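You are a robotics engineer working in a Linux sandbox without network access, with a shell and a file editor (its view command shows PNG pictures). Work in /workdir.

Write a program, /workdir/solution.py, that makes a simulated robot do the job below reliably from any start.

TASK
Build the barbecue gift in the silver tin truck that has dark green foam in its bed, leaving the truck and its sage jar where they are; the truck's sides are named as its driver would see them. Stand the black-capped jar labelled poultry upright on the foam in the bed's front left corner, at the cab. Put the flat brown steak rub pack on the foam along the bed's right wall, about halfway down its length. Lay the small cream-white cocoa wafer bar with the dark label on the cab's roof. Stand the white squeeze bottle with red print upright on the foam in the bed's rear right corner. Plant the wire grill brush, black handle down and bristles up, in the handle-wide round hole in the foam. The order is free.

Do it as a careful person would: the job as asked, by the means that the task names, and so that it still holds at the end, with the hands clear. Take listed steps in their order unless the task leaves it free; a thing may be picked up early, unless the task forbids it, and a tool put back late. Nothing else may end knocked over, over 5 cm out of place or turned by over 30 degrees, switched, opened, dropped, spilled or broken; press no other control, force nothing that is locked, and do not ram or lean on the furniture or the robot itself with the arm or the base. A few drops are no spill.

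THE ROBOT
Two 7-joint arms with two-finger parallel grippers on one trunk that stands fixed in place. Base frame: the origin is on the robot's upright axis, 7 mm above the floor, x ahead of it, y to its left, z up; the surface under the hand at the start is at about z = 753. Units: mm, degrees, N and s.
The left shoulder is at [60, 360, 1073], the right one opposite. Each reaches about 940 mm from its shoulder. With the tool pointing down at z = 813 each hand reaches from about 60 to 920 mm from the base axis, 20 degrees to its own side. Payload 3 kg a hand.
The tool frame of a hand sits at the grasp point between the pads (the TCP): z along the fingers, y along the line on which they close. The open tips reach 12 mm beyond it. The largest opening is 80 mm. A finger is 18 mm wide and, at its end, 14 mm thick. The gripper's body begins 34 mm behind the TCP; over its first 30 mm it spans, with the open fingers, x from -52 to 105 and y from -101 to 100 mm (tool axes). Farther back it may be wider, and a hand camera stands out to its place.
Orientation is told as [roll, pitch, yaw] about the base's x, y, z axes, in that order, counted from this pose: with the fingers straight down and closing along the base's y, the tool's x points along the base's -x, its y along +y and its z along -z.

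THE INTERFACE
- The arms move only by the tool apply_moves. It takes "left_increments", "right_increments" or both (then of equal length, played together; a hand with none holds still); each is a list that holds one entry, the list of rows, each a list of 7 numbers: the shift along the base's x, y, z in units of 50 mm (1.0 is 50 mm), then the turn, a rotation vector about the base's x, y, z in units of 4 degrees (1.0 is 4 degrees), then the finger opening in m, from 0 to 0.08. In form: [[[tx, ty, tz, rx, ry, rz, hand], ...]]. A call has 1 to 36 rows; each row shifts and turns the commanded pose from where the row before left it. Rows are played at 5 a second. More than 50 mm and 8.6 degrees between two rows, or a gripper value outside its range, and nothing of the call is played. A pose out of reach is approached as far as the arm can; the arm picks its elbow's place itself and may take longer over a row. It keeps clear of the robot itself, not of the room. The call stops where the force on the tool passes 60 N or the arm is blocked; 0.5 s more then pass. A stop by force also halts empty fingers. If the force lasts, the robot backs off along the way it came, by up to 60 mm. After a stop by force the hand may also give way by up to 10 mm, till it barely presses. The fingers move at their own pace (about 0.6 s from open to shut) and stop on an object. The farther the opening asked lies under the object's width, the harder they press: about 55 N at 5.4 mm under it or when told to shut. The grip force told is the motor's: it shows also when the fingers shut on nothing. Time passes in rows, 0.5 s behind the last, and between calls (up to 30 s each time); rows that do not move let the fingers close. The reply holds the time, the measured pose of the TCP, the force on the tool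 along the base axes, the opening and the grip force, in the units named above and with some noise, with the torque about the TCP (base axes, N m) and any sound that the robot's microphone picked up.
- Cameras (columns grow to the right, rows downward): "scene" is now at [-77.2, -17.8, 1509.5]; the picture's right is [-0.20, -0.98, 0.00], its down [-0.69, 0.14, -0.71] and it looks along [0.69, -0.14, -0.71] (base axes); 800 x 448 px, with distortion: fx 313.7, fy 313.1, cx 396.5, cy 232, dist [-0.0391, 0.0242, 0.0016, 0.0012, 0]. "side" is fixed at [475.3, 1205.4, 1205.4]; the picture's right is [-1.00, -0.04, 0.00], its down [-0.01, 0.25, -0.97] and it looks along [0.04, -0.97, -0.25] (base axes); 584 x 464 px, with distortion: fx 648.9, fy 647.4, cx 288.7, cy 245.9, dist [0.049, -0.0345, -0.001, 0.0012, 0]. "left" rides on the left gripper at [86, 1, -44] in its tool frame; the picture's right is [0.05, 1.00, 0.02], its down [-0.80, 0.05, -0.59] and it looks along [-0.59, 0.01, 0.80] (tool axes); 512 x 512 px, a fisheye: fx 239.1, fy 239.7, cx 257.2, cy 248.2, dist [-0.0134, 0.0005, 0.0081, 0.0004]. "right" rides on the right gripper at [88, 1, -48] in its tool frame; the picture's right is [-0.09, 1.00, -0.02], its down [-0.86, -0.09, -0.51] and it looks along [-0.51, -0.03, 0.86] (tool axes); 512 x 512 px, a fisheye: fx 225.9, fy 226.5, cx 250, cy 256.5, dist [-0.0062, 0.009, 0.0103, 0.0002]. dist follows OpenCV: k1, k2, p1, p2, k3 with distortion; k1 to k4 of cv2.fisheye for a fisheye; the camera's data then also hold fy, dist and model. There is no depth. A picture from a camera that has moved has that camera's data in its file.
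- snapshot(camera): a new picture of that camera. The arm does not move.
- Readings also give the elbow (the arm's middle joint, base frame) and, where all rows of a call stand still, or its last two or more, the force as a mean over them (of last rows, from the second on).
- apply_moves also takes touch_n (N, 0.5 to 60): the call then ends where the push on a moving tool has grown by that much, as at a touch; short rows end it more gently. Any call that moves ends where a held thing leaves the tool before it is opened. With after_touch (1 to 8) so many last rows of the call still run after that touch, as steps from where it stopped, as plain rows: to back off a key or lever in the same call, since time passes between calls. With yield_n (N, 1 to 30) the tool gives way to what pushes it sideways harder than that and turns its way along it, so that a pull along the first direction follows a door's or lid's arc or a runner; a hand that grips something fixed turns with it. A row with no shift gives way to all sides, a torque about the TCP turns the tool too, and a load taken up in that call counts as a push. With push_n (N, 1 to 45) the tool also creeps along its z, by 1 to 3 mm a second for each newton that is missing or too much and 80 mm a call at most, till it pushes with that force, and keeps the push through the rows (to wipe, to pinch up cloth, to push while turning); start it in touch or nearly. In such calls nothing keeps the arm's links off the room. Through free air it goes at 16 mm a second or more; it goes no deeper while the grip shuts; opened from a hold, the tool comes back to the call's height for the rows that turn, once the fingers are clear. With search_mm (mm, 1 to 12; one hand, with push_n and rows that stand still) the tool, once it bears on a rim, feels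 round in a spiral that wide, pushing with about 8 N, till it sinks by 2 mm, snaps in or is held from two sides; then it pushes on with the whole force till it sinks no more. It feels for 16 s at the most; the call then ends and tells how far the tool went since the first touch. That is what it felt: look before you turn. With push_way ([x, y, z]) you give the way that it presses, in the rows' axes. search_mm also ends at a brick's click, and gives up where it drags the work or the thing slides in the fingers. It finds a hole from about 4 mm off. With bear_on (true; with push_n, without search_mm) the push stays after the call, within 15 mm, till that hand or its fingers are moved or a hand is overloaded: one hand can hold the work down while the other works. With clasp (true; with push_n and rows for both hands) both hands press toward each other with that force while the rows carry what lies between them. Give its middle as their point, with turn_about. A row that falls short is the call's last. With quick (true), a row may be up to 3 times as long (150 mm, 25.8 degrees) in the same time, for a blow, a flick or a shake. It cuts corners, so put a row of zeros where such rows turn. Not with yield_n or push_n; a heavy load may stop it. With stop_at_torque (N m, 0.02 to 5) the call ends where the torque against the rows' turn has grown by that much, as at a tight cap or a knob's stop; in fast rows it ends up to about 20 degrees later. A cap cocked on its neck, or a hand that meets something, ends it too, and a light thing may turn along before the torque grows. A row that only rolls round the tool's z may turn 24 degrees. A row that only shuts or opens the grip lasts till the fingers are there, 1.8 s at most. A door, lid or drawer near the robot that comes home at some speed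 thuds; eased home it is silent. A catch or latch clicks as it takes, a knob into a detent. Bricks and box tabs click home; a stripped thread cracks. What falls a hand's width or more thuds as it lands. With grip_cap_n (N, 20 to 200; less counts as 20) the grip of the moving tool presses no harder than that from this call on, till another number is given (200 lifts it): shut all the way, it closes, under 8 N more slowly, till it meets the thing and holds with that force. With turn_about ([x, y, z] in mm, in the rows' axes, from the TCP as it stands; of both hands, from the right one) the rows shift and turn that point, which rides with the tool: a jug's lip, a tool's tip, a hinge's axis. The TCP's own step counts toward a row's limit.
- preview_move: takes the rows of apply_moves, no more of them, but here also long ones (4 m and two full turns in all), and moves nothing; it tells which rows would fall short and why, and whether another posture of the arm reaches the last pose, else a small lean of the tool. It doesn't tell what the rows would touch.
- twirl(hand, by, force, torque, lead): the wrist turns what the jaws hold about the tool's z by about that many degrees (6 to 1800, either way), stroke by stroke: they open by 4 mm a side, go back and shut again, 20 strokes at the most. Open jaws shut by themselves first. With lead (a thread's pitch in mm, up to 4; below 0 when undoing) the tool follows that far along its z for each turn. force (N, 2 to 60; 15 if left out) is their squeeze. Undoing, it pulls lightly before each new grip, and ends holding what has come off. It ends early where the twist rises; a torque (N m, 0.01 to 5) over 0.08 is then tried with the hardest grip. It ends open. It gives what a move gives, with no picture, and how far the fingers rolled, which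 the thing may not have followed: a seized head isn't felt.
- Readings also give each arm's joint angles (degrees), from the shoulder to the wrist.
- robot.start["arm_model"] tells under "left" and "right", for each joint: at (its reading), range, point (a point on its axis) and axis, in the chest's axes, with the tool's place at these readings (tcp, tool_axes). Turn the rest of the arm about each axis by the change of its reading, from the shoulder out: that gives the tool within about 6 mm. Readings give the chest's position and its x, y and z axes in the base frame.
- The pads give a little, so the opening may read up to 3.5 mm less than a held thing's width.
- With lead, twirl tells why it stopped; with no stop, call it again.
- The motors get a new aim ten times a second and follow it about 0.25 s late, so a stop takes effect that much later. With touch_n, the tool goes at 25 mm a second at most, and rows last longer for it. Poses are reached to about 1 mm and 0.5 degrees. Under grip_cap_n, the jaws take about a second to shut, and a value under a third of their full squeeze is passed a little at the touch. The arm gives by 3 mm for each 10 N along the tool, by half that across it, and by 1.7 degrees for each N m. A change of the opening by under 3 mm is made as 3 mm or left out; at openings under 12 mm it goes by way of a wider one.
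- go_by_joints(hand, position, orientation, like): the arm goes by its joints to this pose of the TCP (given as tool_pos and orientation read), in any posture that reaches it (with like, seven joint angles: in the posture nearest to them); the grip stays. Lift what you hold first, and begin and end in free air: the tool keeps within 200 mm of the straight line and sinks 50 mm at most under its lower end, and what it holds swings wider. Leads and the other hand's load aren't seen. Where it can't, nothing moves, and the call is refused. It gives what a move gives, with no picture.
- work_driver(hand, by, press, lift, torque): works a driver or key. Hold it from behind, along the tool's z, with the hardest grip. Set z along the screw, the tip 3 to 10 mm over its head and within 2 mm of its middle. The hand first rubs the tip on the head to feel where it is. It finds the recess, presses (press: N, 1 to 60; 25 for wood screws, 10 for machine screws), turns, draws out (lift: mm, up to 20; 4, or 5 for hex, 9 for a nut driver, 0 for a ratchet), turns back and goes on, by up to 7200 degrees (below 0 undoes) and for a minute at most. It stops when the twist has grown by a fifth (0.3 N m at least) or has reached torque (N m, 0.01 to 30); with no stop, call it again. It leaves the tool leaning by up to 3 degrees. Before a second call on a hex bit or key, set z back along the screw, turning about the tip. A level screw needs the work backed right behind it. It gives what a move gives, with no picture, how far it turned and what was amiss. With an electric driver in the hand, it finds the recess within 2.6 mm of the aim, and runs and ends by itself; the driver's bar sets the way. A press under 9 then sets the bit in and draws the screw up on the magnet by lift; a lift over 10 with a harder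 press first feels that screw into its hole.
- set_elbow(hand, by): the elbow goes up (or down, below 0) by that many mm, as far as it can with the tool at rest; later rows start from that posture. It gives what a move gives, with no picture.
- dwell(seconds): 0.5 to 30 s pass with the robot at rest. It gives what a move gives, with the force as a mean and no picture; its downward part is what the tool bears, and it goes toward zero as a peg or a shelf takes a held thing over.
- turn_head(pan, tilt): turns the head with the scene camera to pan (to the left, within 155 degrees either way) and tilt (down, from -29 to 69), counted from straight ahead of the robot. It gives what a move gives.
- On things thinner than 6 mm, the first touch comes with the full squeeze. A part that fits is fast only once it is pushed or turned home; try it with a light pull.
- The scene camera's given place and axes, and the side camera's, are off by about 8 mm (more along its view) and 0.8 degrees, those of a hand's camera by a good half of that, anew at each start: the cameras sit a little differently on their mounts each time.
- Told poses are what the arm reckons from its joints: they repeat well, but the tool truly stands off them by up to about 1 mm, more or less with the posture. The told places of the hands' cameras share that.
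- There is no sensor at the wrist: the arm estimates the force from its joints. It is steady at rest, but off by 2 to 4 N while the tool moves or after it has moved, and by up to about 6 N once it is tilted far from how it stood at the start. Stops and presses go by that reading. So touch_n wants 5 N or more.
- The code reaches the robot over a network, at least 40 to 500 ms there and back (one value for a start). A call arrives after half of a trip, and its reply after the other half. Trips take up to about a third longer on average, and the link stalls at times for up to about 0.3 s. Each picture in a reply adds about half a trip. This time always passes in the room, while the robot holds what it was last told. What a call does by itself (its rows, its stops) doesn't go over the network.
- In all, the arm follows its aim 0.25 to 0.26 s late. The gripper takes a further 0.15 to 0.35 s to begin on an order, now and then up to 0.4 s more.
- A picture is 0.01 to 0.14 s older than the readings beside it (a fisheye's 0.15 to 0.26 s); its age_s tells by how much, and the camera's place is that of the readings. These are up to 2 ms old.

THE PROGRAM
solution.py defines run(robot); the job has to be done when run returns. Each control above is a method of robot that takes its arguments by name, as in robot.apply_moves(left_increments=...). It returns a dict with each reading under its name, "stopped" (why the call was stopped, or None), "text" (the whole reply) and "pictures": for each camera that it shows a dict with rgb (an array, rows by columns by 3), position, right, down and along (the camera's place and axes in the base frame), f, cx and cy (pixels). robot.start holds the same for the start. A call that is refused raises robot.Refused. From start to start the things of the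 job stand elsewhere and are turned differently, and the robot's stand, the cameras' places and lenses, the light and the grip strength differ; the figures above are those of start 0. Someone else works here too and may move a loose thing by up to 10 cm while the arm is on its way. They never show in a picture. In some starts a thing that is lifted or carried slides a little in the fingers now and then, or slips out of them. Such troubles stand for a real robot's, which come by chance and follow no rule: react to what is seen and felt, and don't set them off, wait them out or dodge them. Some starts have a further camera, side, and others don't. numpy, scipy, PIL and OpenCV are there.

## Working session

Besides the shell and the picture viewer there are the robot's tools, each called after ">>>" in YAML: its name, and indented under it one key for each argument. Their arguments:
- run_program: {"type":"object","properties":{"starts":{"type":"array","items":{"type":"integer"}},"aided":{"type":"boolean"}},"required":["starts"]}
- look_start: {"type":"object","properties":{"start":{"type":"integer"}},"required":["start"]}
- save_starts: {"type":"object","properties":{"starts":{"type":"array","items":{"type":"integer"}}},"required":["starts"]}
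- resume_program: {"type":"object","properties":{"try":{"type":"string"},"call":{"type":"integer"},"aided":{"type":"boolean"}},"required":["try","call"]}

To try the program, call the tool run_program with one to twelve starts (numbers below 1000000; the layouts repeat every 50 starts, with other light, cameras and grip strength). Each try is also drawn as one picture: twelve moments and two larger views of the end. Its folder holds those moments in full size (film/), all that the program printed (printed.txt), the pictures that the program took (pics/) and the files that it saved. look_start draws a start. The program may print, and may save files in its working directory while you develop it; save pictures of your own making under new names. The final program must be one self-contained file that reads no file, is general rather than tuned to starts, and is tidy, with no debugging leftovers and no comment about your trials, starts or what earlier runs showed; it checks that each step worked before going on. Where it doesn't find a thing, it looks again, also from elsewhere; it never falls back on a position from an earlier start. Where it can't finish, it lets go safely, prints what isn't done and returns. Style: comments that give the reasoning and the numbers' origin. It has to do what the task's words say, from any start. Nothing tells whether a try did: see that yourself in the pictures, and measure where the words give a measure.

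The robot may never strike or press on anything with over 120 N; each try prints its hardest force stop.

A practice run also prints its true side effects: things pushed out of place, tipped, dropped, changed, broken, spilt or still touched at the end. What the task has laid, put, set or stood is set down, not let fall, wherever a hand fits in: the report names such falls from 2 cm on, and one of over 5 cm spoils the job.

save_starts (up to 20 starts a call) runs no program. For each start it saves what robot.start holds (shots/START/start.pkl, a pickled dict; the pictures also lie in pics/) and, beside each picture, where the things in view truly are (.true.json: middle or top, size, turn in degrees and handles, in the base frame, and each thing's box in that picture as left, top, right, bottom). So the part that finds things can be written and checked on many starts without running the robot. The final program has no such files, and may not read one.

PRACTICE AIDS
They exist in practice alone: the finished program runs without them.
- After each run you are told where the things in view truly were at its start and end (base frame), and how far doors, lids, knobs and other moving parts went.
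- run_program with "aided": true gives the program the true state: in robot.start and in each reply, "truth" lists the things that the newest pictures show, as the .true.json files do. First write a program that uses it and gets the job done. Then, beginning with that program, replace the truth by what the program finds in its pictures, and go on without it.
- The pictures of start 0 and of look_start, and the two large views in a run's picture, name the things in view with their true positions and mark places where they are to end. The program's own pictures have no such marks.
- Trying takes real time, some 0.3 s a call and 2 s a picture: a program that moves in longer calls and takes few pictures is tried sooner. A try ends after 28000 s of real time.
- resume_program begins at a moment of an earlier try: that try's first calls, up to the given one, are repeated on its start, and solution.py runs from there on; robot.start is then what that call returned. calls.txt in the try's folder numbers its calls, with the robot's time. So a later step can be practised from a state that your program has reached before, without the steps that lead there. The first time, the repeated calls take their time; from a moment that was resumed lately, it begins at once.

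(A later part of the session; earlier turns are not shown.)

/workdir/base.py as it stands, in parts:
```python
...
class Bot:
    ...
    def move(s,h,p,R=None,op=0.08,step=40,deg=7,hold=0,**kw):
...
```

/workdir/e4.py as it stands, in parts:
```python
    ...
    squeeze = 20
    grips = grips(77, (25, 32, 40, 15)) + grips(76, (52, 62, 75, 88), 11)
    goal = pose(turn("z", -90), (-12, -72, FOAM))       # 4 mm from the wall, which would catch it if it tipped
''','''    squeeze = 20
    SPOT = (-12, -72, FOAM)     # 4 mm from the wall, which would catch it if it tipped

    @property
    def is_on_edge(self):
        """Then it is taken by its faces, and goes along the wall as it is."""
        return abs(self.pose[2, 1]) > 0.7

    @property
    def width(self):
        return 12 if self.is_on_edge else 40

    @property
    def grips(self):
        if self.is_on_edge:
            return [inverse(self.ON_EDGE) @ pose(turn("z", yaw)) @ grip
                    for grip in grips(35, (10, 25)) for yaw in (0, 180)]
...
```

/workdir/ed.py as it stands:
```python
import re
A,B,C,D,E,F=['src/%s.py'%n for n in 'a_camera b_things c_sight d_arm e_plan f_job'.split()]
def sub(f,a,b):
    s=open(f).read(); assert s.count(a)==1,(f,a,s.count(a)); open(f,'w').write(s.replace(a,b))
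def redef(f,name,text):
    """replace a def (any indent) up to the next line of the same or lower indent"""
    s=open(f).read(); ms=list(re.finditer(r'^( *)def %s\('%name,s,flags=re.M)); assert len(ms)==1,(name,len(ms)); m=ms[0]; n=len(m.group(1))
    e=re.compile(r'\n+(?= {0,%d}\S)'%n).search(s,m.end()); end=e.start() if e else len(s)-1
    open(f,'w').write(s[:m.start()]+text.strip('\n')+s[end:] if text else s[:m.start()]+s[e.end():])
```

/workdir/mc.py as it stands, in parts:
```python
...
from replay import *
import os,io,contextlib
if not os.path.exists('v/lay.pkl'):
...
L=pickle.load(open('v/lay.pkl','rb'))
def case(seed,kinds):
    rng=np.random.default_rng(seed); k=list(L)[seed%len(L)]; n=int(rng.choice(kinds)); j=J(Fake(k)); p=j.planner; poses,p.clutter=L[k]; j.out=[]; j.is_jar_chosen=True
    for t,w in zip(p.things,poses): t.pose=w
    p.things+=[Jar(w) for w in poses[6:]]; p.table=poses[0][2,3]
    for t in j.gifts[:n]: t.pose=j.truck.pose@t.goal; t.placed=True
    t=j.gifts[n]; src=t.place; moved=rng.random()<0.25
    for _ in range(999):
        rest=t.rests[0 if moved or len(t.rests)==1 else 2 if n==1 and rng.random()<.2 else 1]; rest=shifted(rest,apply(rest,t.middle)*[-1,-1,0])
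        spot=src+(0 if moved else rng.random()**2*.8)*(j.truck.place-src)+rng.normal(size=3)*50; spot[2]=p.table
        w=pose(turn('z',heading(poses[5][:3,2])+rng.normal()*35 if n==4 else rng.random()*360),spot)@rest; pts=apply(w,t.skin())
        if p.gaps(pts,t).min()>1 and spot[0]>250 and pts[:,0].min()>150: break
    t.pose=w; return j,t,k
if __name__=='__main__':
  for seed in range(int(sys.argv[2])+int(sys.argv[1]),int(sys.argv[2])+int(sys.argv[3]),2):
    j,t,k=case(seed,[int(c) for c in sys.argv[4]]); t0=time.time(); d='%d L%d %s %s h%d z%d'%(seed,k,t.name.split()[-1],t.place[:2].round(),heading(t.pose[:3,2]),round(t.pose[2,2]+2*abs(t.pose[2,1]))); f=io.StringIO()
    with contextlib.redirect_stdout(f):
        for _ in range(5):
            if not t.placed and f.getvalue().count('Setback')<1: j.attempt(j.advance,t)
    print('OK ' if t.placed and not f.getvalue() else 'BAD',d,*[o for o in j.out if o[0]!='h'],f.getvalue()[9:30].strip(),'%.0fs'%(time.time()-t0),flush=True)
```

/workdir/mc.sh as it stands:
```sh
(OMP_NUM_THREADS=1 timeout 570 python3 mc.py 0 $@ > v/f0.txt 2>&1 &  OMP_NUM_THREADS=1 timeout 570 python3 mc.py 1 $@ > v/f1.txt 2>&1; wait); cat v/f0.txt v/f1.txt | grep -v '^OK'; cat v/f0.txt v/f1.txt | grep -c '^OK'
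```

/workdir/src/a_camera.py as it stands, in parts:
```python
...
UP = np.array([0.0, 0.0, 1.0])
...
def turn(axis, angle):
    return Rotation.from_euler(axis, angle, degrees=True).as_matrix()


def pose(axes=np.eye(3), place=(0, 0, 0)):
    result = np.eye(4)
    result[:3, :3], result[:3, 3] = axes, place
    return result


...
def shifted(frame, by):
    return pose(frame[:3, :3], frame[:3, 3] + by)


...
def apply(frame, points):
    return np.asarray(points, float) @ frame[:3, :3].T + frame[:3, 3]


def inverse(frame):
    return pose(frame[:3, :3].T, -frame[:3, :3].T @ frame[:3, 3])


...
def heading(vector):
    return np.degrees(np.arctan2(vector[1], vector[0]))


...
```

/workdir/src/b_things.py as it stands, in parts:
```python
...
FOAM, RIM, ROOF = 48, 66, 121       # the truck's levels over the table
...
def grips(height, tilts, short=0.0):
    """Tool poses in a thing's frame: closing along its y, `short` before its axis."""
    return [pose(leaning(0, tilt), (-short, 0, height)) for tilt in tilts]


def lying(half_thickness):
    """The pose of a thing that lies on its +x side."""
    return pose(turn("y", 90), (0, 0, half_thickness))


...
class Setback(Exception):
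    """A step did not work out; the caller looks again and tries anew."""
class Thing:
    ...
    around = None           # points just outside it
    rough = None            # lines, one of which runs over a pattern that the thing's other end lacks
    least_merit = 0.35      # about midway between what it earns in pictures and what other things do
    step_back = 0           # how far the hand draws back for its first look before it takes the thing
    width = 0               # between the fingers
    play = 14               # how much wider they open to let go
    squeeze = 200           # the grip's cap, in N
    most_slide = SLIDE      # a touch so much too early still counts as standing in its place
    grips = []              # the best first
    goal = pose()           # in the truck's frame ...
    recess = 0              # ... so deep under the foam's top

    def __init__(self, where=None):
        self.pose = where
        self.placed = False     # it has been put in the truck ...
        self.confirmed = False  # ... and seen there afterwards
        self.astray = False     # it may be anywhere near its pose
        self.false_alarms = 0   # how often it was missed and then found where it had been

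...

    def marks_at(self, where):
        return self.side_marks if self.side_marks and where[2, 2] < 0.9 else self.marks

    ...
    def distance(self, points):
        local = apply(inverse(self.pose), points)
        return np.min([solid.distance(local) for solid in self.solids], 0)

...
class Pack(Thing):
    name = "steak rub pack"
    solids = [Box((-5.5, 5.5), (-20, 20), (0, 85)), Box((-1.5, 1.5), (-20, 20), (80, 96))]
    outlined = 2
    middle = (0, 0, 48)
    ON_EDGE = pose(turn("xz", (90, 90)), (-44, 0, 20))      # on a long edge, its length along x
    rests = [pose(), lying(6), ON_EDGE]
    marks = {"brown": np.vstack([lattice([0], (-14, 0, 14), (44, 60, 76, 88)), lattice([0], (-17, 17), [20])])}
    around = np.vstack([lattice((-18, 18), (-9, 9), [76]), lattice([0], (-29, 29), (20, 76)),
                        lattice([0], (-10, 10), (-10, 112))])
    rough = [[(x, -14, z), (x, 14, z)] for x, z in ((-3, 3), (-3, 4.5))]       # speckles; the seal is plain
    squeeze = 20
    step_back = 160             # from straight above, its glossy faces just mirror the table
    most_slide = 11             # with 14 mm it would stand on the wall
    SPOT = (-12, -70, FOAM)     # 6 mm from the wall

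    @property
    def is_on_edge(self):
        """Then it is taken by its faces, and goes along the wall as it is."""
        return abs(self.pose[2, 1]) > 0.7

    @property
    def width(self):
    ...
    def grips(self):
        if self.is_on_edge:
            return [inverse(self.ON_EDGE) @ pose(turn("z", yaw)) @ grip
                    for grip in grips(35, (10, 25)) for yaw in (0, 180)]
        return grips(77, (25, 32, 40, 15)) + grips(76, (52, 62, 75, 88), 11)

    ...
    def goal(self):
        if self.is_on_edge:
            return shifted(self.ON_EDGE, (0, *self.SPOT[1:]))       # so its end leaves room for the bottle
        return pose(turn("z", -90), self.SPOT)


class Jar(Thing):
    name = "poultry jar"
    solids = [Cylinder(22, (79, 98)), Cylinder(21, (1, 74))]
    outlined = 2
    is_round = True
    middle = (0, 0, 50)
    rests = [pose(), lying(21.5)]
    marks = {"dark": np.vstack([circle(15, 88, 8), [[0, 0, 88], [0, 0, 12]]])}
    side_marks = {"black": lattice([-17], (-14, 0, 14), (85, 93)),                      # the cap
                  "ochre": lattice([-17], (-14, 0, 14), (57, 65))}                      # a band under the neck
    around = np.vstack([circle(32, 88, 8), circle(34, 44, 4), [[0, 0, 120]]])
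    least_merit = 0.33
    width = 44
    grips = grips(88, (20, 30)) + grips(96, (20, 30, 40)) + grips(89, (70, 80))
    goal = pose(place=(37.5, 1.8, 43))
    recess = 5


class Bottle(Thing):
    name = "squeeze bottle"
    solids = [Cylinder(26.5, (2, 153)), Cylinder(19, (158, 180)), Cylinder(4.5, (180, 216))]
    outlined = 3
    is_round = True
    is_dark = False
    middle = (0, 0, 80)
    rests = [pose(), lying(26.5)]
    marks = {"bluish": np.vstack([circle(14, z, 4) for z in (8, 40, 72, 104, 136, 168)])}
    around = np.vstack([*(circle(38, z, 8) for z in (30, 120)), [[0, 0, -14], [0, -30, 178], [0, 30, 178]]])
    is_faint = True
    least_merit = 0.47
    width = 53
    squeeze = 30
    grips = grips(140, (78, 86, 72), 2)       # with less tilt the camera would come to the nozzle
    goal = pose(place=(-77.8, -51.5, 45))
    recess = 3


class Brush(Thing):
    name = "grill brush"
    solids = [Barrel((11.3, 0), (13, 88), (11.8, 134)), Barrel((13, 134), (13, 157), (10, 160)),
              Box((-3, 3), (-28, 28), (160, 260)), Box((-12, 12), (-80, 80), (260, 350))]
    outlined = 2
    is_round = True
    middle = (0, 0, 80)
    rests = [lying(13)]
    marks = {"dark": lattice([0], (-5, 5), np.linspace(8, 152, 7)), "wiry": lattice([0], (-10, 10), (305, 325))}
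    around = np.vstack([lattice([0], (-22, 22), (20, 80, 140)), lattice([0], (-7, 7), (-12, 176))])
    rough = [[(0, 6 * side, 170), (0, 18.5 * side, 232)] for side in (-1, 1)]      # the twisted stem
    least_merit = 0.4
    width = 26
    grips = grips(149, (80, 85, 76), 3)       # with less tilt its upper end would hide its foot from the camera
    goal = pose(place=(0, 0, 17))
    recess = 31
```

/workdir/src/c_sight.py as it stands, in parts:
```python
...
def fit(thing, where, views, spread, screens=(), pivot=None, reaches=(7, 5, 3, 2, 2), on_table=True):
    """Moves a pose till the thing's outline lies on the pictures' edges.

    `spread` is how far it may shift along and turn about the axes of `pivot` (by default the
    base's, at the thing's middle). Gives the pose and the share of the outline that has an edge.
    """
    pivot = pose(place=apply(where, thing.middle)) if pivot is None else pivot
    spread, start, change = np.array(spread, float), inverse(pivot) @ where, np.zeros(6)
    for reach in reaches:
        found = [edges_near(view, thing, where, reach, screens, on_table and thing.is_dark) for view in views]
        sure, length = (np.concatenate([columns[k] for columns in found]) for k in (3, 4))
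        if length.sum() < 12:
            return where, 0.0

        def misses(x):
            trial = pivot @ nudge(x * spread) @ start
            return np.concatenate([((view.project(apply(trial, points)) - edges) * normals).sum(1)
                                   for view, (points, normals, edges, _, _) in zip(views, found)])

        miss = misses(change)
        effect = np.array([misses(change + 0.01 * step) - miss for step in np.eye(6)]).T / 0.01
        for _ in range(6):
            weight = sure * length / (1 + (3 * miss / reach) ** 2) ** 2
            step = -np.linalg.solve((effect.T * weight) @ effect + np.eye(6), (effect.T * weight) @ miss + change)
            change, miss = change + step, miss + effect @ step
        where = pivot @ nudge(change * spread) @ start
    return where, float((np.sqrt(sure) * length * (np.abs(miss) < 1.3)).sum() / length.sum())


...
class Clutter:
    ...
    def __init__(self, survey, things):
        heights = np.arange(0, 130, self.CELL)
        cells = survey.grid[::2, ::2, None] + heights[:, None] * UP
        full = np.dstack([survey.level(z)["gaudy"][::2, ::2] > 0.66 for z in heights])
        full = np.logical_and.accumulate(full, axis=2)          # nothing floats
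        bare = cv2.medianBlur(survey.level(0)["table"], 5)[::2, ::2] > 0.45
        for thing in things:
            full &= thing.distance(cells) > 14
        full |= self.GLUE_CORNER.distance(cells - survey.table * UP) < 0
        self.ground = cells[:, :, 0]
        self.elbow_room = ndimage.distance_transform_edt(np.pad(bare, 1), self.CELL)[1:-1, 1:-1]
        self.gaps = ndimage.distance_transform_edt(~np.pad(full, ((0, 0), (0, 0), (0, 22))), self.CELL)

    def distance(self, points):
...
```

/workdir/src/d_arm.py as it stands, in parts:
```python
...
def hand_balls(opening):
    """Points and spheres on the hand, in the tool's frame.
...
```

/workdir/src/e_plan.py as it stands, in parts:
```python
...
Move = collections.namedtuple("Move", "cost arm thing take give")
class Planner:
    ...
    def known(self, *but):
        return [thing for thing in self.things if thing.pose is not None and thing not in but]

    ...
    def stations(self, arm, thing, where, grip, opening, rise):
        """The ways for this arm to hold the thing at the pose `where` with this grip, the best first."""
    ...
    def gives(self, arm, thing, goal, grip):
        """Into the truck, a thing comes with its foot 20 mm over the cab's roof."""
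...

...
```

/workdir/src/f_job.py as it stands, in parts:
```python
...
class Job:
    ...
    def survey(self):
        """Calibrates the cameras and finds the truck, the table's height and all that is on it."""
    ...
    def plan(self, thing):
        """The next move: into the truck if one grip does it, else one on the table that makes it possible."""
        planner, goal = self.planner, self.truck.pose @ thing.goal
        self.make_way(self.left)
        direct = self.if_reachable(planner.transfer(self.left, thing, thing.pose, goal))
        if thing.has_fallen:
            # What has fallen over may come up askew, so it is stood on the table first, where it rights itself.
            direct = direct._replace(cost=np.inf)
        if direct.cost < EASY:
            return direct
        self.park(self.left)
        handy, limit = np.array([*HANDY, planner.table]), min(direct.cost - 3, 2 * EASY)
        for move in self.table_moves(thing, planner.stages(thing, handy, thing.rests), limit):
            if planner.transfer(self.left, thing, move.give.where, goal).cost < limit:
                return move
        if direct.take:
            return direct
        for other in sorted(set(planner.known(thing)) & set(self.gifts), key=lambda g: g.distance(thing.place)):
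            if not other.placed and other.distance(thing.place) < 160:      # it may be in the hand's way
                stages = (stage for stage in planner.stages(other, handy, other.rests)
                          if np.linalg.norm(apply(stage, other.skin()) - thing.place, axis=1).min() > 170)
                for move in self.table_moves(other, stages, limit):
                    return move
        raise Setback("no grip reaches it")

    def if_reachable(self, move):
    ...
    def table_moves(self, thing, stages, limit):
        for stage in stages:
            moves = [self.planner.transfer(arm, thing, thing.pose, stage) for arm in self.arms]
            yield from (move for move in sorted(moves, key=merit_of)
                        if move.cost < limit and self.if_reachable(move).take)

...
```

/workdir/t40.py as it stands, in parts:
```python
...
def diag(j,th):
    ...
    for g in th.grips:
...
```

```bash
cd /workdir && cat t40.py t30.py replay.py data.py | head -120; cat src/a_camera.py
```

```text
from replay import *
def diag(j,th):
    p=j.planner; print(th.name,th.place.round(),'head',round(heading(th.pose[:3,2])))
    for g in th.grips:
        tool=th.pose@g; pts,r=hand_balls(th.gape); P=apply(tool,pts); o=[(round((ob.distance(P)-r).min()),getattr(ob,'name','clutter'),int((ob.distance(P)-r).argmin())) for ob in [p.clutter,*p.known(th)]]
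        print('  ',sorted(o)[:2],[(len(t),t and round(t[0].cost,1)) for t in [p.takes(a,th,th.pose,g) for a in j.arms]])
    st=list(p.stages(th,np.array([*HANDY,p.table]),th.rests[:1])); print('  stages',len(st),[[round(p.transfer(a,th,th.pose,s).cost,0) for a in j.arms] for s in st[:5]])
if __name__=='__main__':
  for run,t,k in(('015_start3',1219.6,3),('015_start7',1126,3),('015_start6',1694,4)):
    j=state(run,t)
    if k==4: j.gifts[4].pose=true_poses(list(alltruth(j.V).values()))['grill brush']
    elif run[-1]=='7': j.gifts[3].pose=j.V[j.shot+1].extra['poses'][4][1]
    diag(j,j.gifts[k])
from replay import *
def why(j,arm,target,n=400):
    p=j.planner; ends=p.whole_gap(arm,np.array([arm.posture,target])); print('ends',ends.round(),'arm',p.arm_gap(arm,np.array([arm.posture,target])).round(),arm.posture.round(),target.round()); R=[]
    for corners in p.paths(arm,arm.posture,target):
        fine=np.vstack([np.linspace(a,b,16) for a,b in zip(corners,corners[1:])]); T=arm.chain.forward(fine)[0]; pl=T[:,:3,3]
        need=np.min([np.full(len(fine),30.)]+[min(g,.75*g)-1+.1*np.linalg.norm(pl-q,axis=1) for g,q in zip(ends,pl[[0,-1]])],0)
        a,l=p.arm_gap(arm,fine)+20-need,p.load_gap(arm,T)-need; k=np.minimum(a,l).argmin(); R.append((round(min(a[k],l[k])),len(corners),'arm' if a[k]<l[k] else 'load',int(k),pl[k].round().tolist()))
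    print(len(R),sorted(R,reverse=True)[:4],R[:6])
if __name__=='__main__':
    j=state('015_start6',324); a=j.left; b=j.gifts[0]; g=j.planner.transfer(a,b,b.pose,j.truck.pose@b.goal); a.held=b; a.hold=inverse(g.give.tool)@g.give.where
    print(g.give.above[:3,3],g.give.posture.round(),len(j.planner.postures_at(a,g.give.above,g.give.posture))); why(j,a,g.give.posture)
    j=state('015_start9',1054); a=j.right; j.gifts[3].pose=pose(place=(476,94,j.planner.table))
    for q in j.planner.postures_at(a,j.overhead(*OUT_OF_THE_WAY['right']))[:2]: why(j,a,q)
# rebuild a job's state at a time of a run
from fake import *
import re
def state(run,t):
    V,M=loadj(run); k=int(run.split('start')[1])%50; rob=Fake(k); j=Job(rob); shot=None
    for l in open(f'runs/{run}/log.txt'):
        m=re.match(r' *([\d.]+) ',l)
        if not m: continue
        if float(m.group(1))>t: break
        m=re.search(r'\. ([lr]) \w+ \[.*?\] \[(.*?)\] F.* o ([\d.]+)',l)
        if m:
            h={'l':'left','r':'right'}[m.group(1)]; rob.put(h,np.array(m.group(2).split(),float)); rob.r[h+'_opening']=float(m.group(3))
        m=re.search(r'look (\d+) ',l)
        if m: shot=int(m.group(1))
    j.left.readings.update(rob.r); ps=V[shot].extra['poses']
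    for th,(n,p,pl) in zip(j.planner.things,ps): th.pose,th.placed=p,pl
    j.planner.things+=[Jar(p) for n,p,pl in ps[6:]]; j.planner.table=j.truck.pose[2,3]
    first=[globals()[n](p) for n,p,pl in V[12].extra['poses'] if p is not None]
    j.planner.clutter=Clutter(Survey(V[:12],j.planner.table),first); j.V=V; j.views=V[:12]; j.shot=shot
    return j
import sys,pickle,glob,time; sys.path.insert(0,'src')
from f_job import *
from mont import mont
exec(open('dev_truth.py').read())
np.set_printoptions(linewidth=200,suppress=True)
def load(run):
    S=pickle.load(open(f'runs/{run}/shots.pkl','rb')); M={'left':Mount(),'right':Mount()}; V=[]
    for s in S:
        v=View(s['pic'],s['tool'],s['open'],M[s['cam']]); v.tag=s['tag']; v.cam=s['cam']; v.truth=s.get('truth'); v.hold=s.get('hold'); v.extra=s; V.append(v)
    return V,M
def ortho(v,F,xr,yr,s=3,gam=1,grid=20):
    xs=np.arange(xr[0],xr[1],1/s); ys=np.arange(yr[1],yr[0],-1/s); X,Y=np.meshgrid(xs,ys)
    uv=v.project(apply(F,np.stack([X,Y,0*X],-1))).astype(np.float32)
    im=cv2.remap(v.rgb,uv[...,0],uv[...,1],cv2.INTER_CUBIC)[:,:,::-1]; im=(255*(im/255.)**gam).astype(np.uint8).copy()
    if grid:
        for x in range(int(np.ceil(xr[0]/grid))*grid,xr[1],grid):
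            cv2.putText(im,str(x),(int((x-xr[0])*s)-8,12),0,0.35,(0,200,0),1)
            for y in range(int(np.ceil(yr[0]/grid))*grid,yr[1],grid):
                cv2.circle(im,(int((x-xr[0])*s),int((yr[1]-y)*s)),1,(0,200,0),-1)
                cv2.putText(im,str(y),(0,int((yr[1]-y)*s)+4),0,0.35,(0,200,0),1)
    return im
RUNS=['005_start1','006_start2','006_start3','006_start4','006_start5']
def loadc(run):
    V,M=load(run); C=pickle.load(open('v/cal.pkl','rb'))
    for h in M: M[h].error=C[run,h]
    return V,M
def overlay(v,thing,where,s=4,size=None,gam=0.6,dots=True,col=(0,255,0),im=None):
    d=thing.edges(apply(inverse(where),v.eye)); px=v.project(apply(where,d[:,0]))
    c=(px.min(0)+px.max(0))/2; half=size or (np.ptp(px,axis=0).max()/2+12)
    W=640 if s is None or s<20 else s; k=W/(2*half)
    A=np.array([[k,0,W/2-k*c[0]],[0,k,W/2-k*c[1]]])
    im=cv2.warpAffine((255*(v.rgb[:,:,::-1]/255.)**gam).astype(np.uint8),A,(W,W),flags=cv2.INTER_CUBIC)
    if dots:
        for p in px@A[:,:2].T+A[:,2]: cv2.circle(im,(int(p[0]*8),int(p[1]*8)),7,col,-1,cv2.LINE_AA,3)
    return im
def loadj(run):
    V,M=load(run)
    for v in V: M[v.cam].error=v.extra['error']
    if np.allclose(M['right'].error,np.eye(4)):
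        keep=M['left'].error; calibrate(V[:12]); M['left'].error=keep
    return V,M
def alltruth(V,i=None):
    T={}
    for v in V[:None if i is None else i+1]: T.update({t['name']:t for t in v.truth or []})
    return T
def runs(n): return sorted([r[5:] for r in glob.glob('runs/%03d_*'%n)],key=lambda r:int(r.split('start')[1]))
import collections
import functools
import itertools

import cv2
import numpy as np
from scipy import ndimage, optimize
from scipy.spatial.transform import Rotation

UP = np.array([0.0, 0.0, 1.0])
TOOL_DOWN = np.diag([-1.0, 1.0, -1.0])      # the tool's axes at orientation [0, 0, 0]


# ----------------------------------------------------------------------------------------------
# Poses (4 x 4 matrices) and solids; mm and degrees throughout
# ----------------------------------------------------------------------------------------------

def turn(axis, angle):
    return Rotation.from_euler(axis, angle, degrees=True).as_matrix()


def pose(axes=np.eye(3), place=(0, 0, 0)):
    result = np.eye(4)
    result[:3, :3], result[:3, 3] = axes, place
    return result


def nudge(six):
    """The pose made of a shift and a rotation vector."""
    return pose(Rotation.from_rotvec(six[3:], degrees=True).as_matrix(), six[:3])


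def shifted(frame, by):
    return pose(frame[:3, :3], frame[:3, 3] + by)


def at_height(frame, z):
    return shifted(frame, (z - frame[2, 3]) * UP)


def turned(frame, about, yaw):
    return pose(turn("z", yaw), about) @ shifted(frame, -about)


def apply(frame, points):
    return np.asarray(points, float) @ frame[:3, :3].T + frame[:3, 3]


def inverse(frame):
    return pose(frame[:3, :3].T, -frame[:3, :3].T @ frame[:3, 3])


def unit(vectors):
    return vectors / (np.linalg.norm(vectors, axis=-1, keepdims=True) + 1e-12)


def heading(vector):
    return np.degrees(np.arctan2(vector[1], vector[0]))


def angle_between(a, b):
    return np.degrees(np.arccos(np.clip(unit(a) @ unit(b), -1, 1)))


def apart(a, b):
    """The distance and the angle between two poses."""
    angle = Rotation.from_matrix(a[:3, :3].T @ b[:3, :3]).magnitude()
    return np.linalg.norm(a[:3, 3] - b[:3, 3]), np.degrees(angle)


def lattice(xs, ys, zs):
    return np.array(list(itertools.product(xs, ys, zs)), float)


def circle(radius, z, count):
    angles = np.linspace(0, 2 * np.pi, count, endpoint=False)
    return np.c_[radius * np.cos(angles), radius * np.sin(angles), np.full(count, z)]


def loop(points):
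    """The segments of a closed line."""
    return np.stack([points, np.roll(points, -1, 0)], 1)


def leaning(towards, tilt):
    """Tool axes with the fingers tilted from straight down towards a heading.

    The camera is put on the upper side, where it is clear of the work and looks down on it.
    """
    return turn("z", towards) @ turn("y", -tilt) @ turn("z", 180) @ TOOL_DOWN


class Box:
    def __init__(self, xs, ys, zs):
        self.low, self.high = np.array([xs, ys, zs], float).T
        self.corners = lattice(xs, ys, zs)

    def distance(self, points):
        over = np.maximum(self.low - points, points - self.high)
        return np.linalg.norm(np.maximum(over, 0), axis=-1) + np.minimum(over.max(-1), 0)

    def span(self, eye, rays):
        """Where rays enter and leave it, in multiples of their length; a miss leaves before it enters."""
        a, b = (self.low - eye) / (rays + 1e-12), (self.high - eye) / (rays + 1e-12)
        return np.minimum(a, b).max(-1), np.maximum(a, b).min(-1)

    def skin(self, pitch=14):
        points = lattice(*[np.linspace(a, b, int((b - a) / pitch) + 2) for a, b in zip(self.low, self.high)])
        return points[self.distance(points) > -0.1]


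class Cylinder:
    def __init__(self, radius, zs, at=(0, 0)):
        self.radius, self.zs, self.at = radius, zs, np.array(at, float)
        self.corners = np.vstack([self.ring(z, 48) for z in zs])

    def ring(self, z, count):
        return circle(self.radius, z, count) + [*self.at, 0]

    def distance(self, points):
        out = np.linalg.norm(points[..., :2] - self.at, axis=-1) - self.radius
        over = np.maximum(self.zs[0] - points[..., 2], points[..., 2] - self.zs[1])
        return np.hypot(np.maximum(out, 0), np.maximum(over, 0)) + np.minimum(np.maximum(out, over), 0)

    def span(self, eye, rays):
        offset, flat = eye[:2] - self.at, (rays[..., :2] ** 2).sum(-1) + 1e-12
        middle = -(rays[..., :2] @ offset) / flat
        square = middle ** 2 - (offset @ offset - self.radius ** 2) / flat
        half = np.sign(square) * np.sqrt(np.abs(square))
        a, b = ((z - eye[2]) / (rays[..., 2] + 1e-12) for z in self.zs)
        return np.maximum(middle - half, np.minimum(a, b)), np.minimum(middle + half, np.maximum(a, b))

    def skin(self, pitch=14):
        heights = np.linspace(*self.zs, int(np.ptp(self.zs) / pitch) + 2)
        return np.vstack([self.ring(z, int(6.3 * self.radius / pitch) + 3) for z in heights])


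class Barrel(Cylinder):
    """A cylinder whose outline follows a bulging profile of radii and heights."""

    def __init__(self, *profile):
        super().__init__(max(profile)[0], (profile[0][1], profile[-1][1]))
        self.corners = np.vstack([circle(radius, z, 48) for radius, z in profile])


def hidden(solids, eye, points):
    """Which points have over 2 mm of a solid between them and the eye."""
    rays = points - eye
    result = np.zeros(points.shape[:-1], bool)
    for solid in solids:
        near, far = solid.span(eye, rays)
        result |= (np.minimum(far, 1) - np.maximum(near, 0)) * np.linalg.norm(rays, axis=-1) > 2
    return result


# ----------------------------------------------------------------------------------------------
# Cameras
# ----------------------------------------------------------------------------------------------

def sample(image, pixels, how=cv2.INTER_LINEAR):
    """The image's values at a two-dimensional array of pixels; zero outside."""
    return cv2.remap(image, pixels.astype(np.float32), None, how)


class View:
    """A picture of a hand's fisheye camera, with the tool's pose when it was taken."""

    def __init__(self, picture, tool, opening, mount):
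        self.rgb, self.tool, self.opening, self.mount = picture["rgb"], tool, opening, mount
        axes = Rotation.from_matrix(np.array([picture[k] for k in ("right", "down", "along")]).T)
        self.told = pose(axes.as_matrix(), picture["position"])
        self.focal = np.array([picture["f"], picture["fy"]])
        self.centre = np.array([picture["cx"], picture["cy"]])
        self.angles = np.linspace(0, 1.5, 400)
        self.radii = self.angles * np.polyval([*picture["dist"][::-1], 1], self.angles ** 2)

    @property
    def camera(self):
        return self.told @ self.mount.error

    @property
    def eye(self):
        return self.camera[:3, 3]

    def project(self, points):
        local = apply(inverse(self.camera), points)
        off_axis = np.hypot(local[..., 0], local[..., 1]) + 1e-9
        radius = np.interp(np.arctan2(off_axis, local[..., 2]), self.angles, self.radii)
        return local[..., :2] * (radius / off_axis)[..., None] * self.focal + self.centre

    def local_rays(self, pixels):
        flat = (np.asarray(pixels, float) - self.centre) / self.focal
        angle = np.interp(np.linalg.norm(flat, axis=-1), self.radii, self.angles)[..., None]
        return np.concatenate([unit(flat) * np.sin(angle), np.cos(angle)], -1)

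    def open_sight(self):
        """1 where a pixel shows the room; 0 outside the lens's circle and on the hand itself."""
        height, width = self.rgb.shape[:2]
        pixels = np.stack(np.meshgrid(np.arange(0.5, width, 2), np.arange(0.5, height, 2)), -1)
        camera = inverse(self.tool) @ self.camera
        hand = [Box((-20, 20), (-110, 110), (-110, -33))]
        for side in (-1, 1):
            for ys, zs in (((-1.5, 15.5), (-11, 13)), ((6, 22), (-17, -7)), ((8, 28), (-36, -15))):
                hand.append(Box((-11, 11), sorted(side * (self.opening / 2 + y) for y in ys), zs))
        own = hidden(hand, camera[:3, 3], apply(camera, 300 * self.local_rays(pixels)))
        radius = np.linalg.norm(pixels - self.centre, axis=-1)
        rim = np.percentile(radius[cv2.blur(self.rgb, (5, 5))[::2, ::2, 1] > 40], 99.7)
        return cv2.resize((~own & (radius < rim - 6)).astype(np.float32), (width, height))

    def white(self):
        """The table's colour: it fills most of the brighter part of every picture."""
        pixels = cv2.blur(self.rgb, (3, 3))[self.open_sight > 0.5][::7].astype(np.float32)
        light = pixels[pixels.sum(1) >= np.percentile(pixels.sum(1), 45)]
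        unclipped = light[light.max(1) < 248]
        return np.median(unclipped if len(unclipped) > 300 else light, 0)

    def shades(self):
        """The picture for finding edges. The root evens out the contrast of dark and light ones."""
        return np.sqrt(cv2.GaussianBlur(self.rgb / self.white, (0, 0), 0.7) + 0.03)

    def kinds(self):
        """Masks of the kinds of surface that tell the things apart.

        Brightness counts against the table nearby and hue as log ratios against its white, so that
        neither the light nor a camera's cast matters. The table's hue stays within about 0.15.
        """
        colour = cv2.GaussianBlur(self.rgb / self.white, (0, 0), 1.0)
        grey = colour.mean(2)
        nearby = cv2.morphologyEx(cv2.blur(grey, (7, 7)), cv2.MORPH_CLOSE, np.ones((81, 81)))
        light = grey / np.clip(cv2.blur(nearby, (31, 31)), 0.7, None)
        red, green, blue = np.moveaxis(np.log(colour + 0.05), 2, 0)
        warm, yellow = red - green, green - blue
        tint = np.hypot(warm, yellow)
        grain = cv2.blur(np.abs(grey - cv2.GaussianBlur(grey, (0, 0), 2.5)), (7, 7))
        masks = {
            "table": (light > 0.62) & (tint < 0.2),
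            "dark": (light < 0.48) & (tint < 0.3),
            "tin": (light < 0.8) & (tint < 0.2),
            "teal": (light < 0.66) & (warm < -0.17) & (np.abs(yellow) < 0.22),
            # By degrees, since the pack's gloss pales its brown when it is seen at a slant.
            "brown": np.clip((warm + yellow - 0.05) / 0.12, 0, 1) * (
                (light < 0.85) & (tint < 0.55) & (np.minimum(warm, yellow) > 0.3 * np.maximum(warm, yellow))),
            "black": np.clip((0.36 - light) / 0.12, 0, 1) * (tint < 0.3),     # darker than any shadow
            "ochre": np.clip((yellow - np.abs(warm) - 0.06) / 0.12, 0, 1),
            # The bottle's white is some 0.06 bluer than the table's; shadows are yellower.
            "bluish": np.clip((-yellow - 0.015) / 0.03, 0, 1) * (light > np.where(tint < 0.2, 0.3, 0.7)),
            "wiry": (grain > 0.025) & (tint < 0.2),
            "gaudy": tint > 0.3,
        }
        return {name: mask * self.open_sight for name, mask in masks.items()}

    def edge_ways(self):
        """For each of 8 directions, where a sharp edge across it lies within 2 pixels."""
        grey = cv2.GaussianBlur(self.shades.mean(2), (0, 0), 1.0)
        dx, dy = cv2.Sobel(grey, -1, 1, 0) / 8, cv2.Sobel(grey, -1, 0, 1) / 8
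        slope, way = np.hypot(dx, dy), np.arctan2(dy, dx)
        sharp = (slope > 0.005) & (slope > 1.25 * cv2.blur(slope, (9, 9)))      # shadows are soft
        return np.array([cv2.dilate((sharp & (np.abs(np.cos(way - k * np.pi / 8)) > 0.96)).astype(np.uint8),
                                    np.ones((3, 3))) for k in range(8)])

    def features(self):
        grey = (255 * (cv2.cvtColor(self.rgb, cv2.COLOR_RGB2GRAY) / 255) ** 0.7).astype(np.uint8)
        keys, descriptors = cv2.SIFT_create(contrastThreshold=0.015).detectAndCompute(grey, None)
        # OpenCV's SIFT doubles the picture first, which shifts its points by a quarter pixel.
        return self.local_rays(np.array([key.pt for key in keys]) - 0.25), descriptors


class Mount:
    """How a hand's camera truly sits, as a correction to its told pose."""
    error = np.eye(4)


def calibrate(views):
    """Finds the mounts' errors: those under which the rays to one spot from two pictures meet."""
    pairs = []
    for (i, a), (j, b) in itertools.combinations(enumerate(views), 2):
        if np.linalg.norm(a.eye - b.eye) > 30:
            pairs += [(i, j, a.features[0][best.queryIdx], b.features[0][best.trainIdx])
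                      for best, second in cv2.BFMatcher().knnMatch(a.features[1], b.features[1], k=2)
                      if best.distance < 0.8 * second.distance]
    first, second, ray_a, ray_b = (np.array(column) for column in zip(*pairs))
    told = np.array([view.told for view in views])
    mounts = list(dict.fromkeys(view.mount for view in views))
    owner = [mounts.index(view.mount) for view in views]

    def misses(unknowns):
        sixes = unknowns.reshape(-1, 6)
        cameras = told @ np.array([nudge(six) for six in sixes[owner] + sixes[len(mounts):]])
        a = np.einsum("nij,nj->ni", cameras[first, :3, :3], ray_a)
        b = np.einsum("nij,nj->ni", cameras[second, :3, :3], ray_b)
        base = cameras[second, :3, 3] - cameras[first, :3, 3]
        normal = np.cross(a, b)
        size = (normal ** 2).sum(1) + 1e-12
        far = np.array([(np.cross(base, ray) * normal).sum(1) / size for ray in (b, a)])
        slant = np.hypot(*[np.linalg.norm(np.cross(base, ray), axis=1) for ray in (a, b)])
        return (base * normal).sum(1) / slant * views[0].focal[0], far.min(0) > 110

    # A mount is off by some 5 mm (more along its view) and half a degree, a told pose by a tenth of that.
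    spread = np.r_[np.tile([5, 5, 9, 0.5, 0.5, 0.5], len(mounts)),
                   np.tile([0.4, 0.4, 0.4, 0.05, 0.05, 0.05], len(views))]
    unknowns = np.zeros(len(spread))
    for gate in (12, 4, 2, 1.2):        # pixels
        miss, beyond_hand = misses(unknowns)
        keep = beyond_hand & (np.abs(miss) < gate)
        unknowns = optimize.least_squares(
            lambda x: np.r_[np.arctan(misses(x)[0][keep] * 2 / gate) * gate / 2, 0.5 * x / spread],
            unknowns, x_scale=spread, max_nfev=6).x
    for mount, six in zip(mounts, unknowns.reshape(-1, 6)):
        mount.error = nudge(six)
```

```bash
cd /workdir && cat > t43.py <<'E'
from mc import *
from t40 import diag
for seed in map(int,sys.argv[2:]):
    j,t,k=case(seed,[int(c) for c in sys.argv[1]]); print('seed',seed,'in truck frame',apply(inverse(j.truck.pose),t.place).round()); diag(j,t)
E
OMP_NUM_THREADS=1 python3 t43.py 01122334 24 54 70 94 9 > v/f0.txt & OMP_NUM_THREADS=1 python3 t43.py 01122334 13 37 47 61 > v/f1.txt; wait; cat v/f0.txt v/f1.txt | sed 's/np.float64//g'
```

```text
seed 24 in truck frame [ 16. 198.  22.]
poultry jar [617. 162. 780.] head -45
   [(-57, 'truck', 210), (-13, 'clutter', 205)] [(0, []), (0, [])]
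   [(-55, 'truck', 212), (-9, 'clutter', 205)] [(0, []), (0, [])]
   [(-59, 'truck', 210), (-10, 'clutter', 205)] [(0, []), (0, [])]
   [(-53, 'truck', 212), (-2, 'clutter', 205)] [(0, []), (0, [])]
   [(-41, 'truck', 212), (4, 'clutter', 205)] [(0, []), (0, [])]
   [(-19, 'truck', 205), (16, 'clutter', 205)] [(0, []), (0, [])]
   [(-6, 'truck', 205), (25, 'clutter', 205)] [(0, []), (0, [])]
  stages 16 [[inf, inf], [inf, inf], [inf, inf], [inf, inf], [inf, inf]]
seed 54 in truck frame [-403.  214.   20.]
steak rub pack [ 438. -217.  778.] head 46
   [(47, 'squeeze bottle', 205), (90, 'clutter', 120)] [(0, []), (14, (0.4))]
   [(33, 'squeeze bottle', 209), (85, 'clutter', 31)] [(0, []), (14, (0.0))]
   [(55, 'squeeze bottle', 205), (92, 'clutter', 30)] [(0, []), (12, (0.0))]
   [(4, 'squeeze bottle', 209), (82, 'clutter', 31)] [(0, []), (0, [])]
  stages 64 [[inf, inf], [inf, inf], [inf, inf], [inf, inf], [inf, inf]]
seed 70 in truck frame [-177.   73.   26.]
squeeze bottle [682. -65. 780.] head 75
   [(-20, 'truck', 208), (28, 'clutter', 205)] [(0, []), (0, [])]
   [(-20, 'truck', 208), (42, 'clutter', 205)] [(0, []), (0, [])]
   [(-16, 'truck', 208), (18, 'clutter', 205)] [(0, []), (0, [])]
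  stages 16 [[inf, inf], [inf, inf], [inf, inf], [inf, inf], [inf, inf]]
seed 94 in truck frame [  3. 113.   6.]
cocoa wafer bar [690. 117. 764.] head 0
   [(0, 'clutter', 4), (1, 'truck', 31)] [(0, []), (0, [])]
   [(0, 'clutter', 4), (0, 'truck', 16)] [(0, []), (0, [])]
   [(-3, 'truck', 16), (0, 'clutter', 4)] [(0, []), (0, [])]
  stages 36 [[inf, inf], [inf, inf], [inf, inf], [inf, inf], [inf, inf]]
seed 9 in truck frame [ 99. 173.  22.]
poultry jar [663. 207. 790.] head -50
   [(-52, 'steak rub pack', 213), (-43, 'truck', 210)] [(0, []), (0, [])]
   [(-38, 'steak rub pack', 213), (-38, 'truck', 210)] [(0, []), (0, [])]
   [(-45, 'steak rub pack', 213), (-41, 'truck', 208)] [(0, []), (0, [])]
   [(-46, 'steak rub pack', 213), (-37, 'truck', 210)] [(0, []), (0, [])]
   [(-32, 'truck', 206), (-7, 'cocoa wafer bar', 210)] [(0, []), (0, [])]
   [(-31, 'truck', 205), (20, 'clutter', 16)] [(0, []), (0, [])]
   [(-18, 'truck', 205), (21, 'clutter', 16)] [(0, []), (0, [])]
  stages 16 [[inf, inf], [inf, inf], [inf, inf], [inf, inf], [inf, inf]]
seed 13 in truck frame [-22. 126.  13.]
grill brush [644. 151. 771.] head -101
   [(-14, 'truck', 183), (34, 'squeeze bottle', 106)] [(0, []), (0, [])]
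   [(-13, 'truck', 209), (34, 'squeeze bottle', 121)] [(0, []), (0, [])]
   [(-14, 'truck', 181), (34, 'squeeze bottle', 182)] [(0, []), (0, [])]
  stages 31 [[inf, inf], [inf, inf], [inf, inf], [inf, inf], [inf, inf]]
seed 37 in truck frame [-279.  178.   20.]
steak rub pack [549. -76. 777.] head 47
   [(7, 'squeeze bottle', 205), (26, 'grill brush', 5)] [(0, []), (8, (1.1))]
   [(29, 'grill brush', 9), (35, 'squeeze bottle', 210)] [(0, []), (15, (0.0))]
   [(25, 'grill brush', 5), (28, 'squeeze bottle', 205)] [(0, []), (15, (0.1))]
   [(-4, 'squeeze bottle', 211), (28, 'grill brush', 190)] [(0, []), (0, [])]
  stages 64 [[inf, inf], [inf, inf], [inf, inf], [inf, inf], [inf, inf]]
seed 47 in truck frame [-96. 122.   6.]
cocoa wafer bar [675.  68. 763.] head 0
   [(-15, 'squeeze bottle', 205), (-9, 'truck', 106)] [(0, []), (0, [])]
   [(-14, 'squeeze bottle', 205), (-5, 'truck', 106)] [(0, []), (0, [])]
   [(-5, 'squeeze bottle', 205), (-1, 'truck', 16)] [(0, []), (0, [])]
  stages 42 [[inf, inf], [inf, inf], [inf, inf], [inf, inf], [inf, inf]]
seed 61 in truck frame [158. 284.  22.]
poultry jar [530. 249. 786.] head 28
   [(-3, 'clutter', 205), (67, 'truck', 180)] [(0, []), (0, [])]
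   [(-10, 'clutter', 205), (67, 'truck', 180)] [(0, []), (0, [])]
   [(-9, 'clutter', 205), (67, 'truck', 180)] [(0, []), (0, [])]
   [(-14, 'clutter', 205), (67, 'truck', 180)] [(0, []), (0, [])]
   [(-13, 'clutter', 205), (71, 'truck', 180)] [(0, []), (0, [])]
   [(0, 'clutter', 8), (101, 'truck', 150)] [(0, []), (0, [])]
   [(0, 'clutter', 8), (108, 'truck', 135)] [(0, []), (0, [])]
  stages 16 [[inf, inf], [inf, inf], [inf, inf], [inf, inf], [inf, inf]]
```

```bash
cd /workdir && cat > t44.py <<'E'
from mc import *
for seed in range(len(L)):
    j,t,k=case(seed,[1]); p=j.planner; t.pose=shifted(Pack.ON_EDGE,[480,60,p.table]); goal=j.truck.pose@t.goal
    print(k,j.truck.pose[:2,3].round(),round(heading(j.truck.pose[:3,0])),[(lambda s:(len(s),round(float(s[0].cost),1) if s else None))(p.gives(j.left,t,goal,g)) for g in t.grips])
for g in t.grips:
    tool=goal@g; pts,r=hand_balls(t.width+t.play); P=apply(tool,pts); o=[(round((ob.distance(P)-r).min()),getattr(ob,'name','clutter'),int((ob.distance(P)-r).argmin())) for ob in [p.clutter,*p.known(t)]]; print(sorted(o)[:2],(inverse(j.truck.pose)@tool)[:3,2:].T.round(1).tolist())
E
python3 t44.py
```

```text
0 [832.  54.] 61 [(0, None), (0, None), (0, None), (0, None)]
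1 [730.  -7.] 67 [(0, None), (0, None), (0, None), (0, None)]
2 [767.  26.] 65 [(0, None), (0, None), (0, None), (0, None)]
3 [768. 122.] 67 [(0, None), (0, None), (0, None), (0, None)]
5 [793.  71.] 67 [(0, None), (0, None), (0, None), (0, None)]
4 [749.  33.] 67 [(0, None), (0, None), (0, None), (0, None)]
18 [755. -38.] 64 [(0, None), (0, None), (0, None), (0, None)]
6 [825. 106.] 66 [(0, None), (0, None), (0, None), (0, None)]
7 [778.  60.] 73 [(0, None), (0, None), (0, None), (0, None)]
9 [772.  41.] 63 [(0, None), (0, None), (0, None), (0, None)]
[(4, 'truck', 9), (9, 'cocoa wafer bar', 205)] [[0.2, -0.0, -1.0], [0.0, -70.0, 83.0]]
[(2, 'truck', 193), (15, 'cocoa wafer bar', 194)] [[-0.2, 0.0, -1.0], [0.0, -70.0, 83.0]]
[(3, 'truck', 9), (30, 'cocoa wafer bar', 205)] [[0.4, -0.0, -0.9], [0.0, -70.0, 83.0]]
[(-5, 'truck', 190), (4, 'cocoa wafer bar', 195)] [[-0.4, 0.0, -0.9], [0.0, -70.0, 83.0]]
```

```bash
cd /workdir && python3 - <<'E'
from ed import *
sub(B,'''def lying(half_thickness):''','''def from_either_end(height, short=0.0):
    """Grips from above on a lying thing, with the camera towards its top or its foot."""
    ends = pose(), pose(turn("x", 180), (0, 0, 2 * height))
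    return [end @ grip for grip in grips(height, (95, 115), short) for end in ends]


def lying(half_thickness):''')
sub(B,'''    grips = []              # the best first
''','''    grips = []              # the best first
    lying_grips = []        # further ones that only serve to lay it down elsewhere
''')
sub(B,'''    def marks_at(self, where):''','''    def grips_for(self, goal):
        return self.grips if goal[2, 2] > 0.9 else self.lying_grips + self.grips

    def marks_at(self, where):''')
s=open(B).read(); a=s.index('    SPOT = (-12, -70, FOAM)'); b=s.index('class Jar(Thing)')
s=s[:a]+'''    grips = grips(77, (25, 32, 40, 15)) + grips(76, (52, 62, 75, 88), 11)
    lying_grips = from_either_end(45, 12)
    goal = pose(turn("z", -90), (-12, -70, FOAM))       # 6 mm from the wall

    @property
    def is_on_edge(self):
        """Fallen on a long edge, it is taken by its faces."""
        return abs(self.pose[2, 1]) > 0.7

    @property
    def width(self):
        return 12 if self.is_on_edge else 40

    def grips_for(self, goal):
        return [pose(turn("z", 90 * self.is_on_edge)) @ grip for grip in super().grips_for(goal)]


'''+s[b:]; open(B,'w').write(s)
sub(B,'''    ON_EDGE = pose(turn("xz", (90, 90)), (-44, 0, 20))      # on a long edge, its length along x
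    rests = [pose(), lying(6), ON_EDGE]
''','''    rests = [pose(), lying(6), lying(20) @ pose(turn("z", 90))]
''')
sub(B,'''grips(89, (70, 80))
''','''grips(89, (70, 80))
    lying_grips = from_either_end(48, 2)
''')
sub(B,'''the camera would come to the nozzle
''','''the camera would come to the nozzle
    lying_grips = from_either_end(85, 2) + from_either_end(50, 2)
''')
sub(B,'''would hide its foot from the camera
''','''would hide its foot from the camera
    lying_grips = from_either_end(145, 4) + from_either_end(100, 4)
''')
redef(E,'transfer','''
    def transfer(self, arm, thing, goal):
        """The best move by which the arm brings the thing to a pose; its cost may be infinite."""
        best = Move(np.inf, arm, thing, None, None)
        for rank, grip in enumerate(thing.grips_for(goal)):
            takes = self.takes(arm, thing, grip) if best.cost > 0.4 * rank + 1 else []
            for take, give in itertools.product(takes, self.gives(arm, thing, goal, grip) if takes else []):
                cost = 0.4 * rank + take.cost + 1.5 * give.cost + np.abs(take.posture - give.posture).sum() / 300
                if cost < best.cost:
                    best = Move(cost, arm, thing, take, give)
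        return best
''')
redef(E,'takes','''
    def takes(self, arm, thing, grip):
        return self.stations(arm, thing, thing.pose, grip, thing.gape, 45)
''')
sub(F,"planner.transfer(self.left, thing, thing.pose, goal))","planner.transfer(self.left, thing, goal))")
sub(F,"self.planner.transfer(arm, thing, thing.pose, stage)","self.planner.transfer(arm, thing, stage)")
sub(F,'''            if planner.transfer(self.left, thing, move.give.where, goal).cost < limit:
''','''            if self.cost_after(move, goal) < limit:
''')
sub(F,'''        raise Setback("no grip reaches it")
''','''        planner.clutter.flatten_round(thing)
        raise Setback("no grip reaches it")

    def cost_after(self, move, goal):
        """The cost of bringing the thing on to its goal once this move is made."""
        thing = move.thing
        now, thing.pose = thing.pose, move.give.where
        cost = self.planner.transfer(self.left, thing, goal).cost
        thing.pose = now
        return cost
''')
sub(C,'''        cells = survey.grid[::2, ::2, None] + heights[:, None] * UP
''','''        self.cells = cells = survey.grid[::2, ::2, None] + heights[:, None] * UP
''')
sub(C,'''        full |= self.GLUE_CORNER.distance(cells - survey.table * UP) < 0
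''','''        self.fill(full | (self.GLUE_CORNER.distance(cells - survey.table * UP) < 0))
''')
sub(C,'''        self.gaps = ndimage.distance_transform_edt(~np.pad(full, ((0, 0), (0, 0), (0, 22))), self.CELL)
''','''
    def fill(self, full):
        self.full = full
        self.gaps = ndimage.distance_transform_edt(~np.pad(full, ((0, 0), (0, 0), (0, 22))), self.CELL)

    def flatten_round(self, thing):
        """Pictures from above can't tell a sheet from a mound; round a thing, the fingers' touch may have to."""
        self.fill(self.full & (thing.distance(self.cells) > 70))
''')
sub('t40.py','th.grips:','th.grips_for(th.pose):'); sub('t40.py','p.takes(a,th,th.pose,g)','p.takes(a,th,g)'); sub('t40.py','p.transfer(a,th,th.pose,s)','p.transfer(a,th,s)')
sub('mc.py',"poses,p.clutter=L[k];","poses,c=L[k]; p.clutter=copy.copy(c);"); sub('mc.py','import os,','import copy,os,')
sub('mc.py',"for _ in range(5):\n            if not t.placed and f.getvalue().count('Setback')<1","for _ in range(6):\n            if not t.placed and f.getvalue().count('Setback')<2")
sub('mc.py',"if t.placed and not f.getvalue() else","if t.placed else")
sub('mc.py',"  for seed in range(int(sys.argv[2])+int(sys.argv[1]),int(sys.argv[2])+int(sys.argv[3]),2):","  for seed in (list(eval(sys.argv[2])) if ',' in sys.argv[2] else range(int(sys.argv[2]),int(sys.argv[2])+int(sys.argv[3])))[int(sys.argv[1])::2]:")
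E
rm v/lay.pkl; python3 -c "import mc"; sh mc.sh 24,54,70,94,9,13,21,37,47,61 0 01122334; cat v/f0.txt v/f1.txt | grep OK
```

```text
Still running in the background as job /tmp/bash_jobs.1000/37bdecdd1a18 (pid 6842).
```

```bash
cat /tmp/bash_jobs.1000/37bdecdd1a18/stdout /tmp/bash_jobs.1000/37bdecdd1a18/stderr
```

```text
BAD 24 L5 jar [617. 162.] h-45 z0 no grip reaches it
Se 261s
BAD 94 L5 bar [690. 117.] h0 z1 jar:l* 0.0/0.0 no grip reaches it
Se 11s
BAD 13 L3 brush [644. 151.] h-101 z0 no grip reaches it
Se 120s
4
OK  70 L0 bottle [682. -65.] h74 z0 bottle:l* 0.0/0.0 bottle:r* 0.0/0.0 bottle:l 0.0/0.5  19s
OK  54 L5 pack [ 438. -217.] h46 z2 pack:l* 0.1/2.6 pack:l 0.3/0.0  2s
OK  37 L6 pack [549. -76.] h46 z2 brush:l* 0.0/0.0 bottle:r* 0.0/0.0 pack:l* 0.0/0.0 pack:l 0.1/0.6  145s
OK  61 L1 jar [530. 249.] h28 z0 jar:l* 0.0/0.0 jar:l 0.0/0.0 no grip reaches it 220s
```

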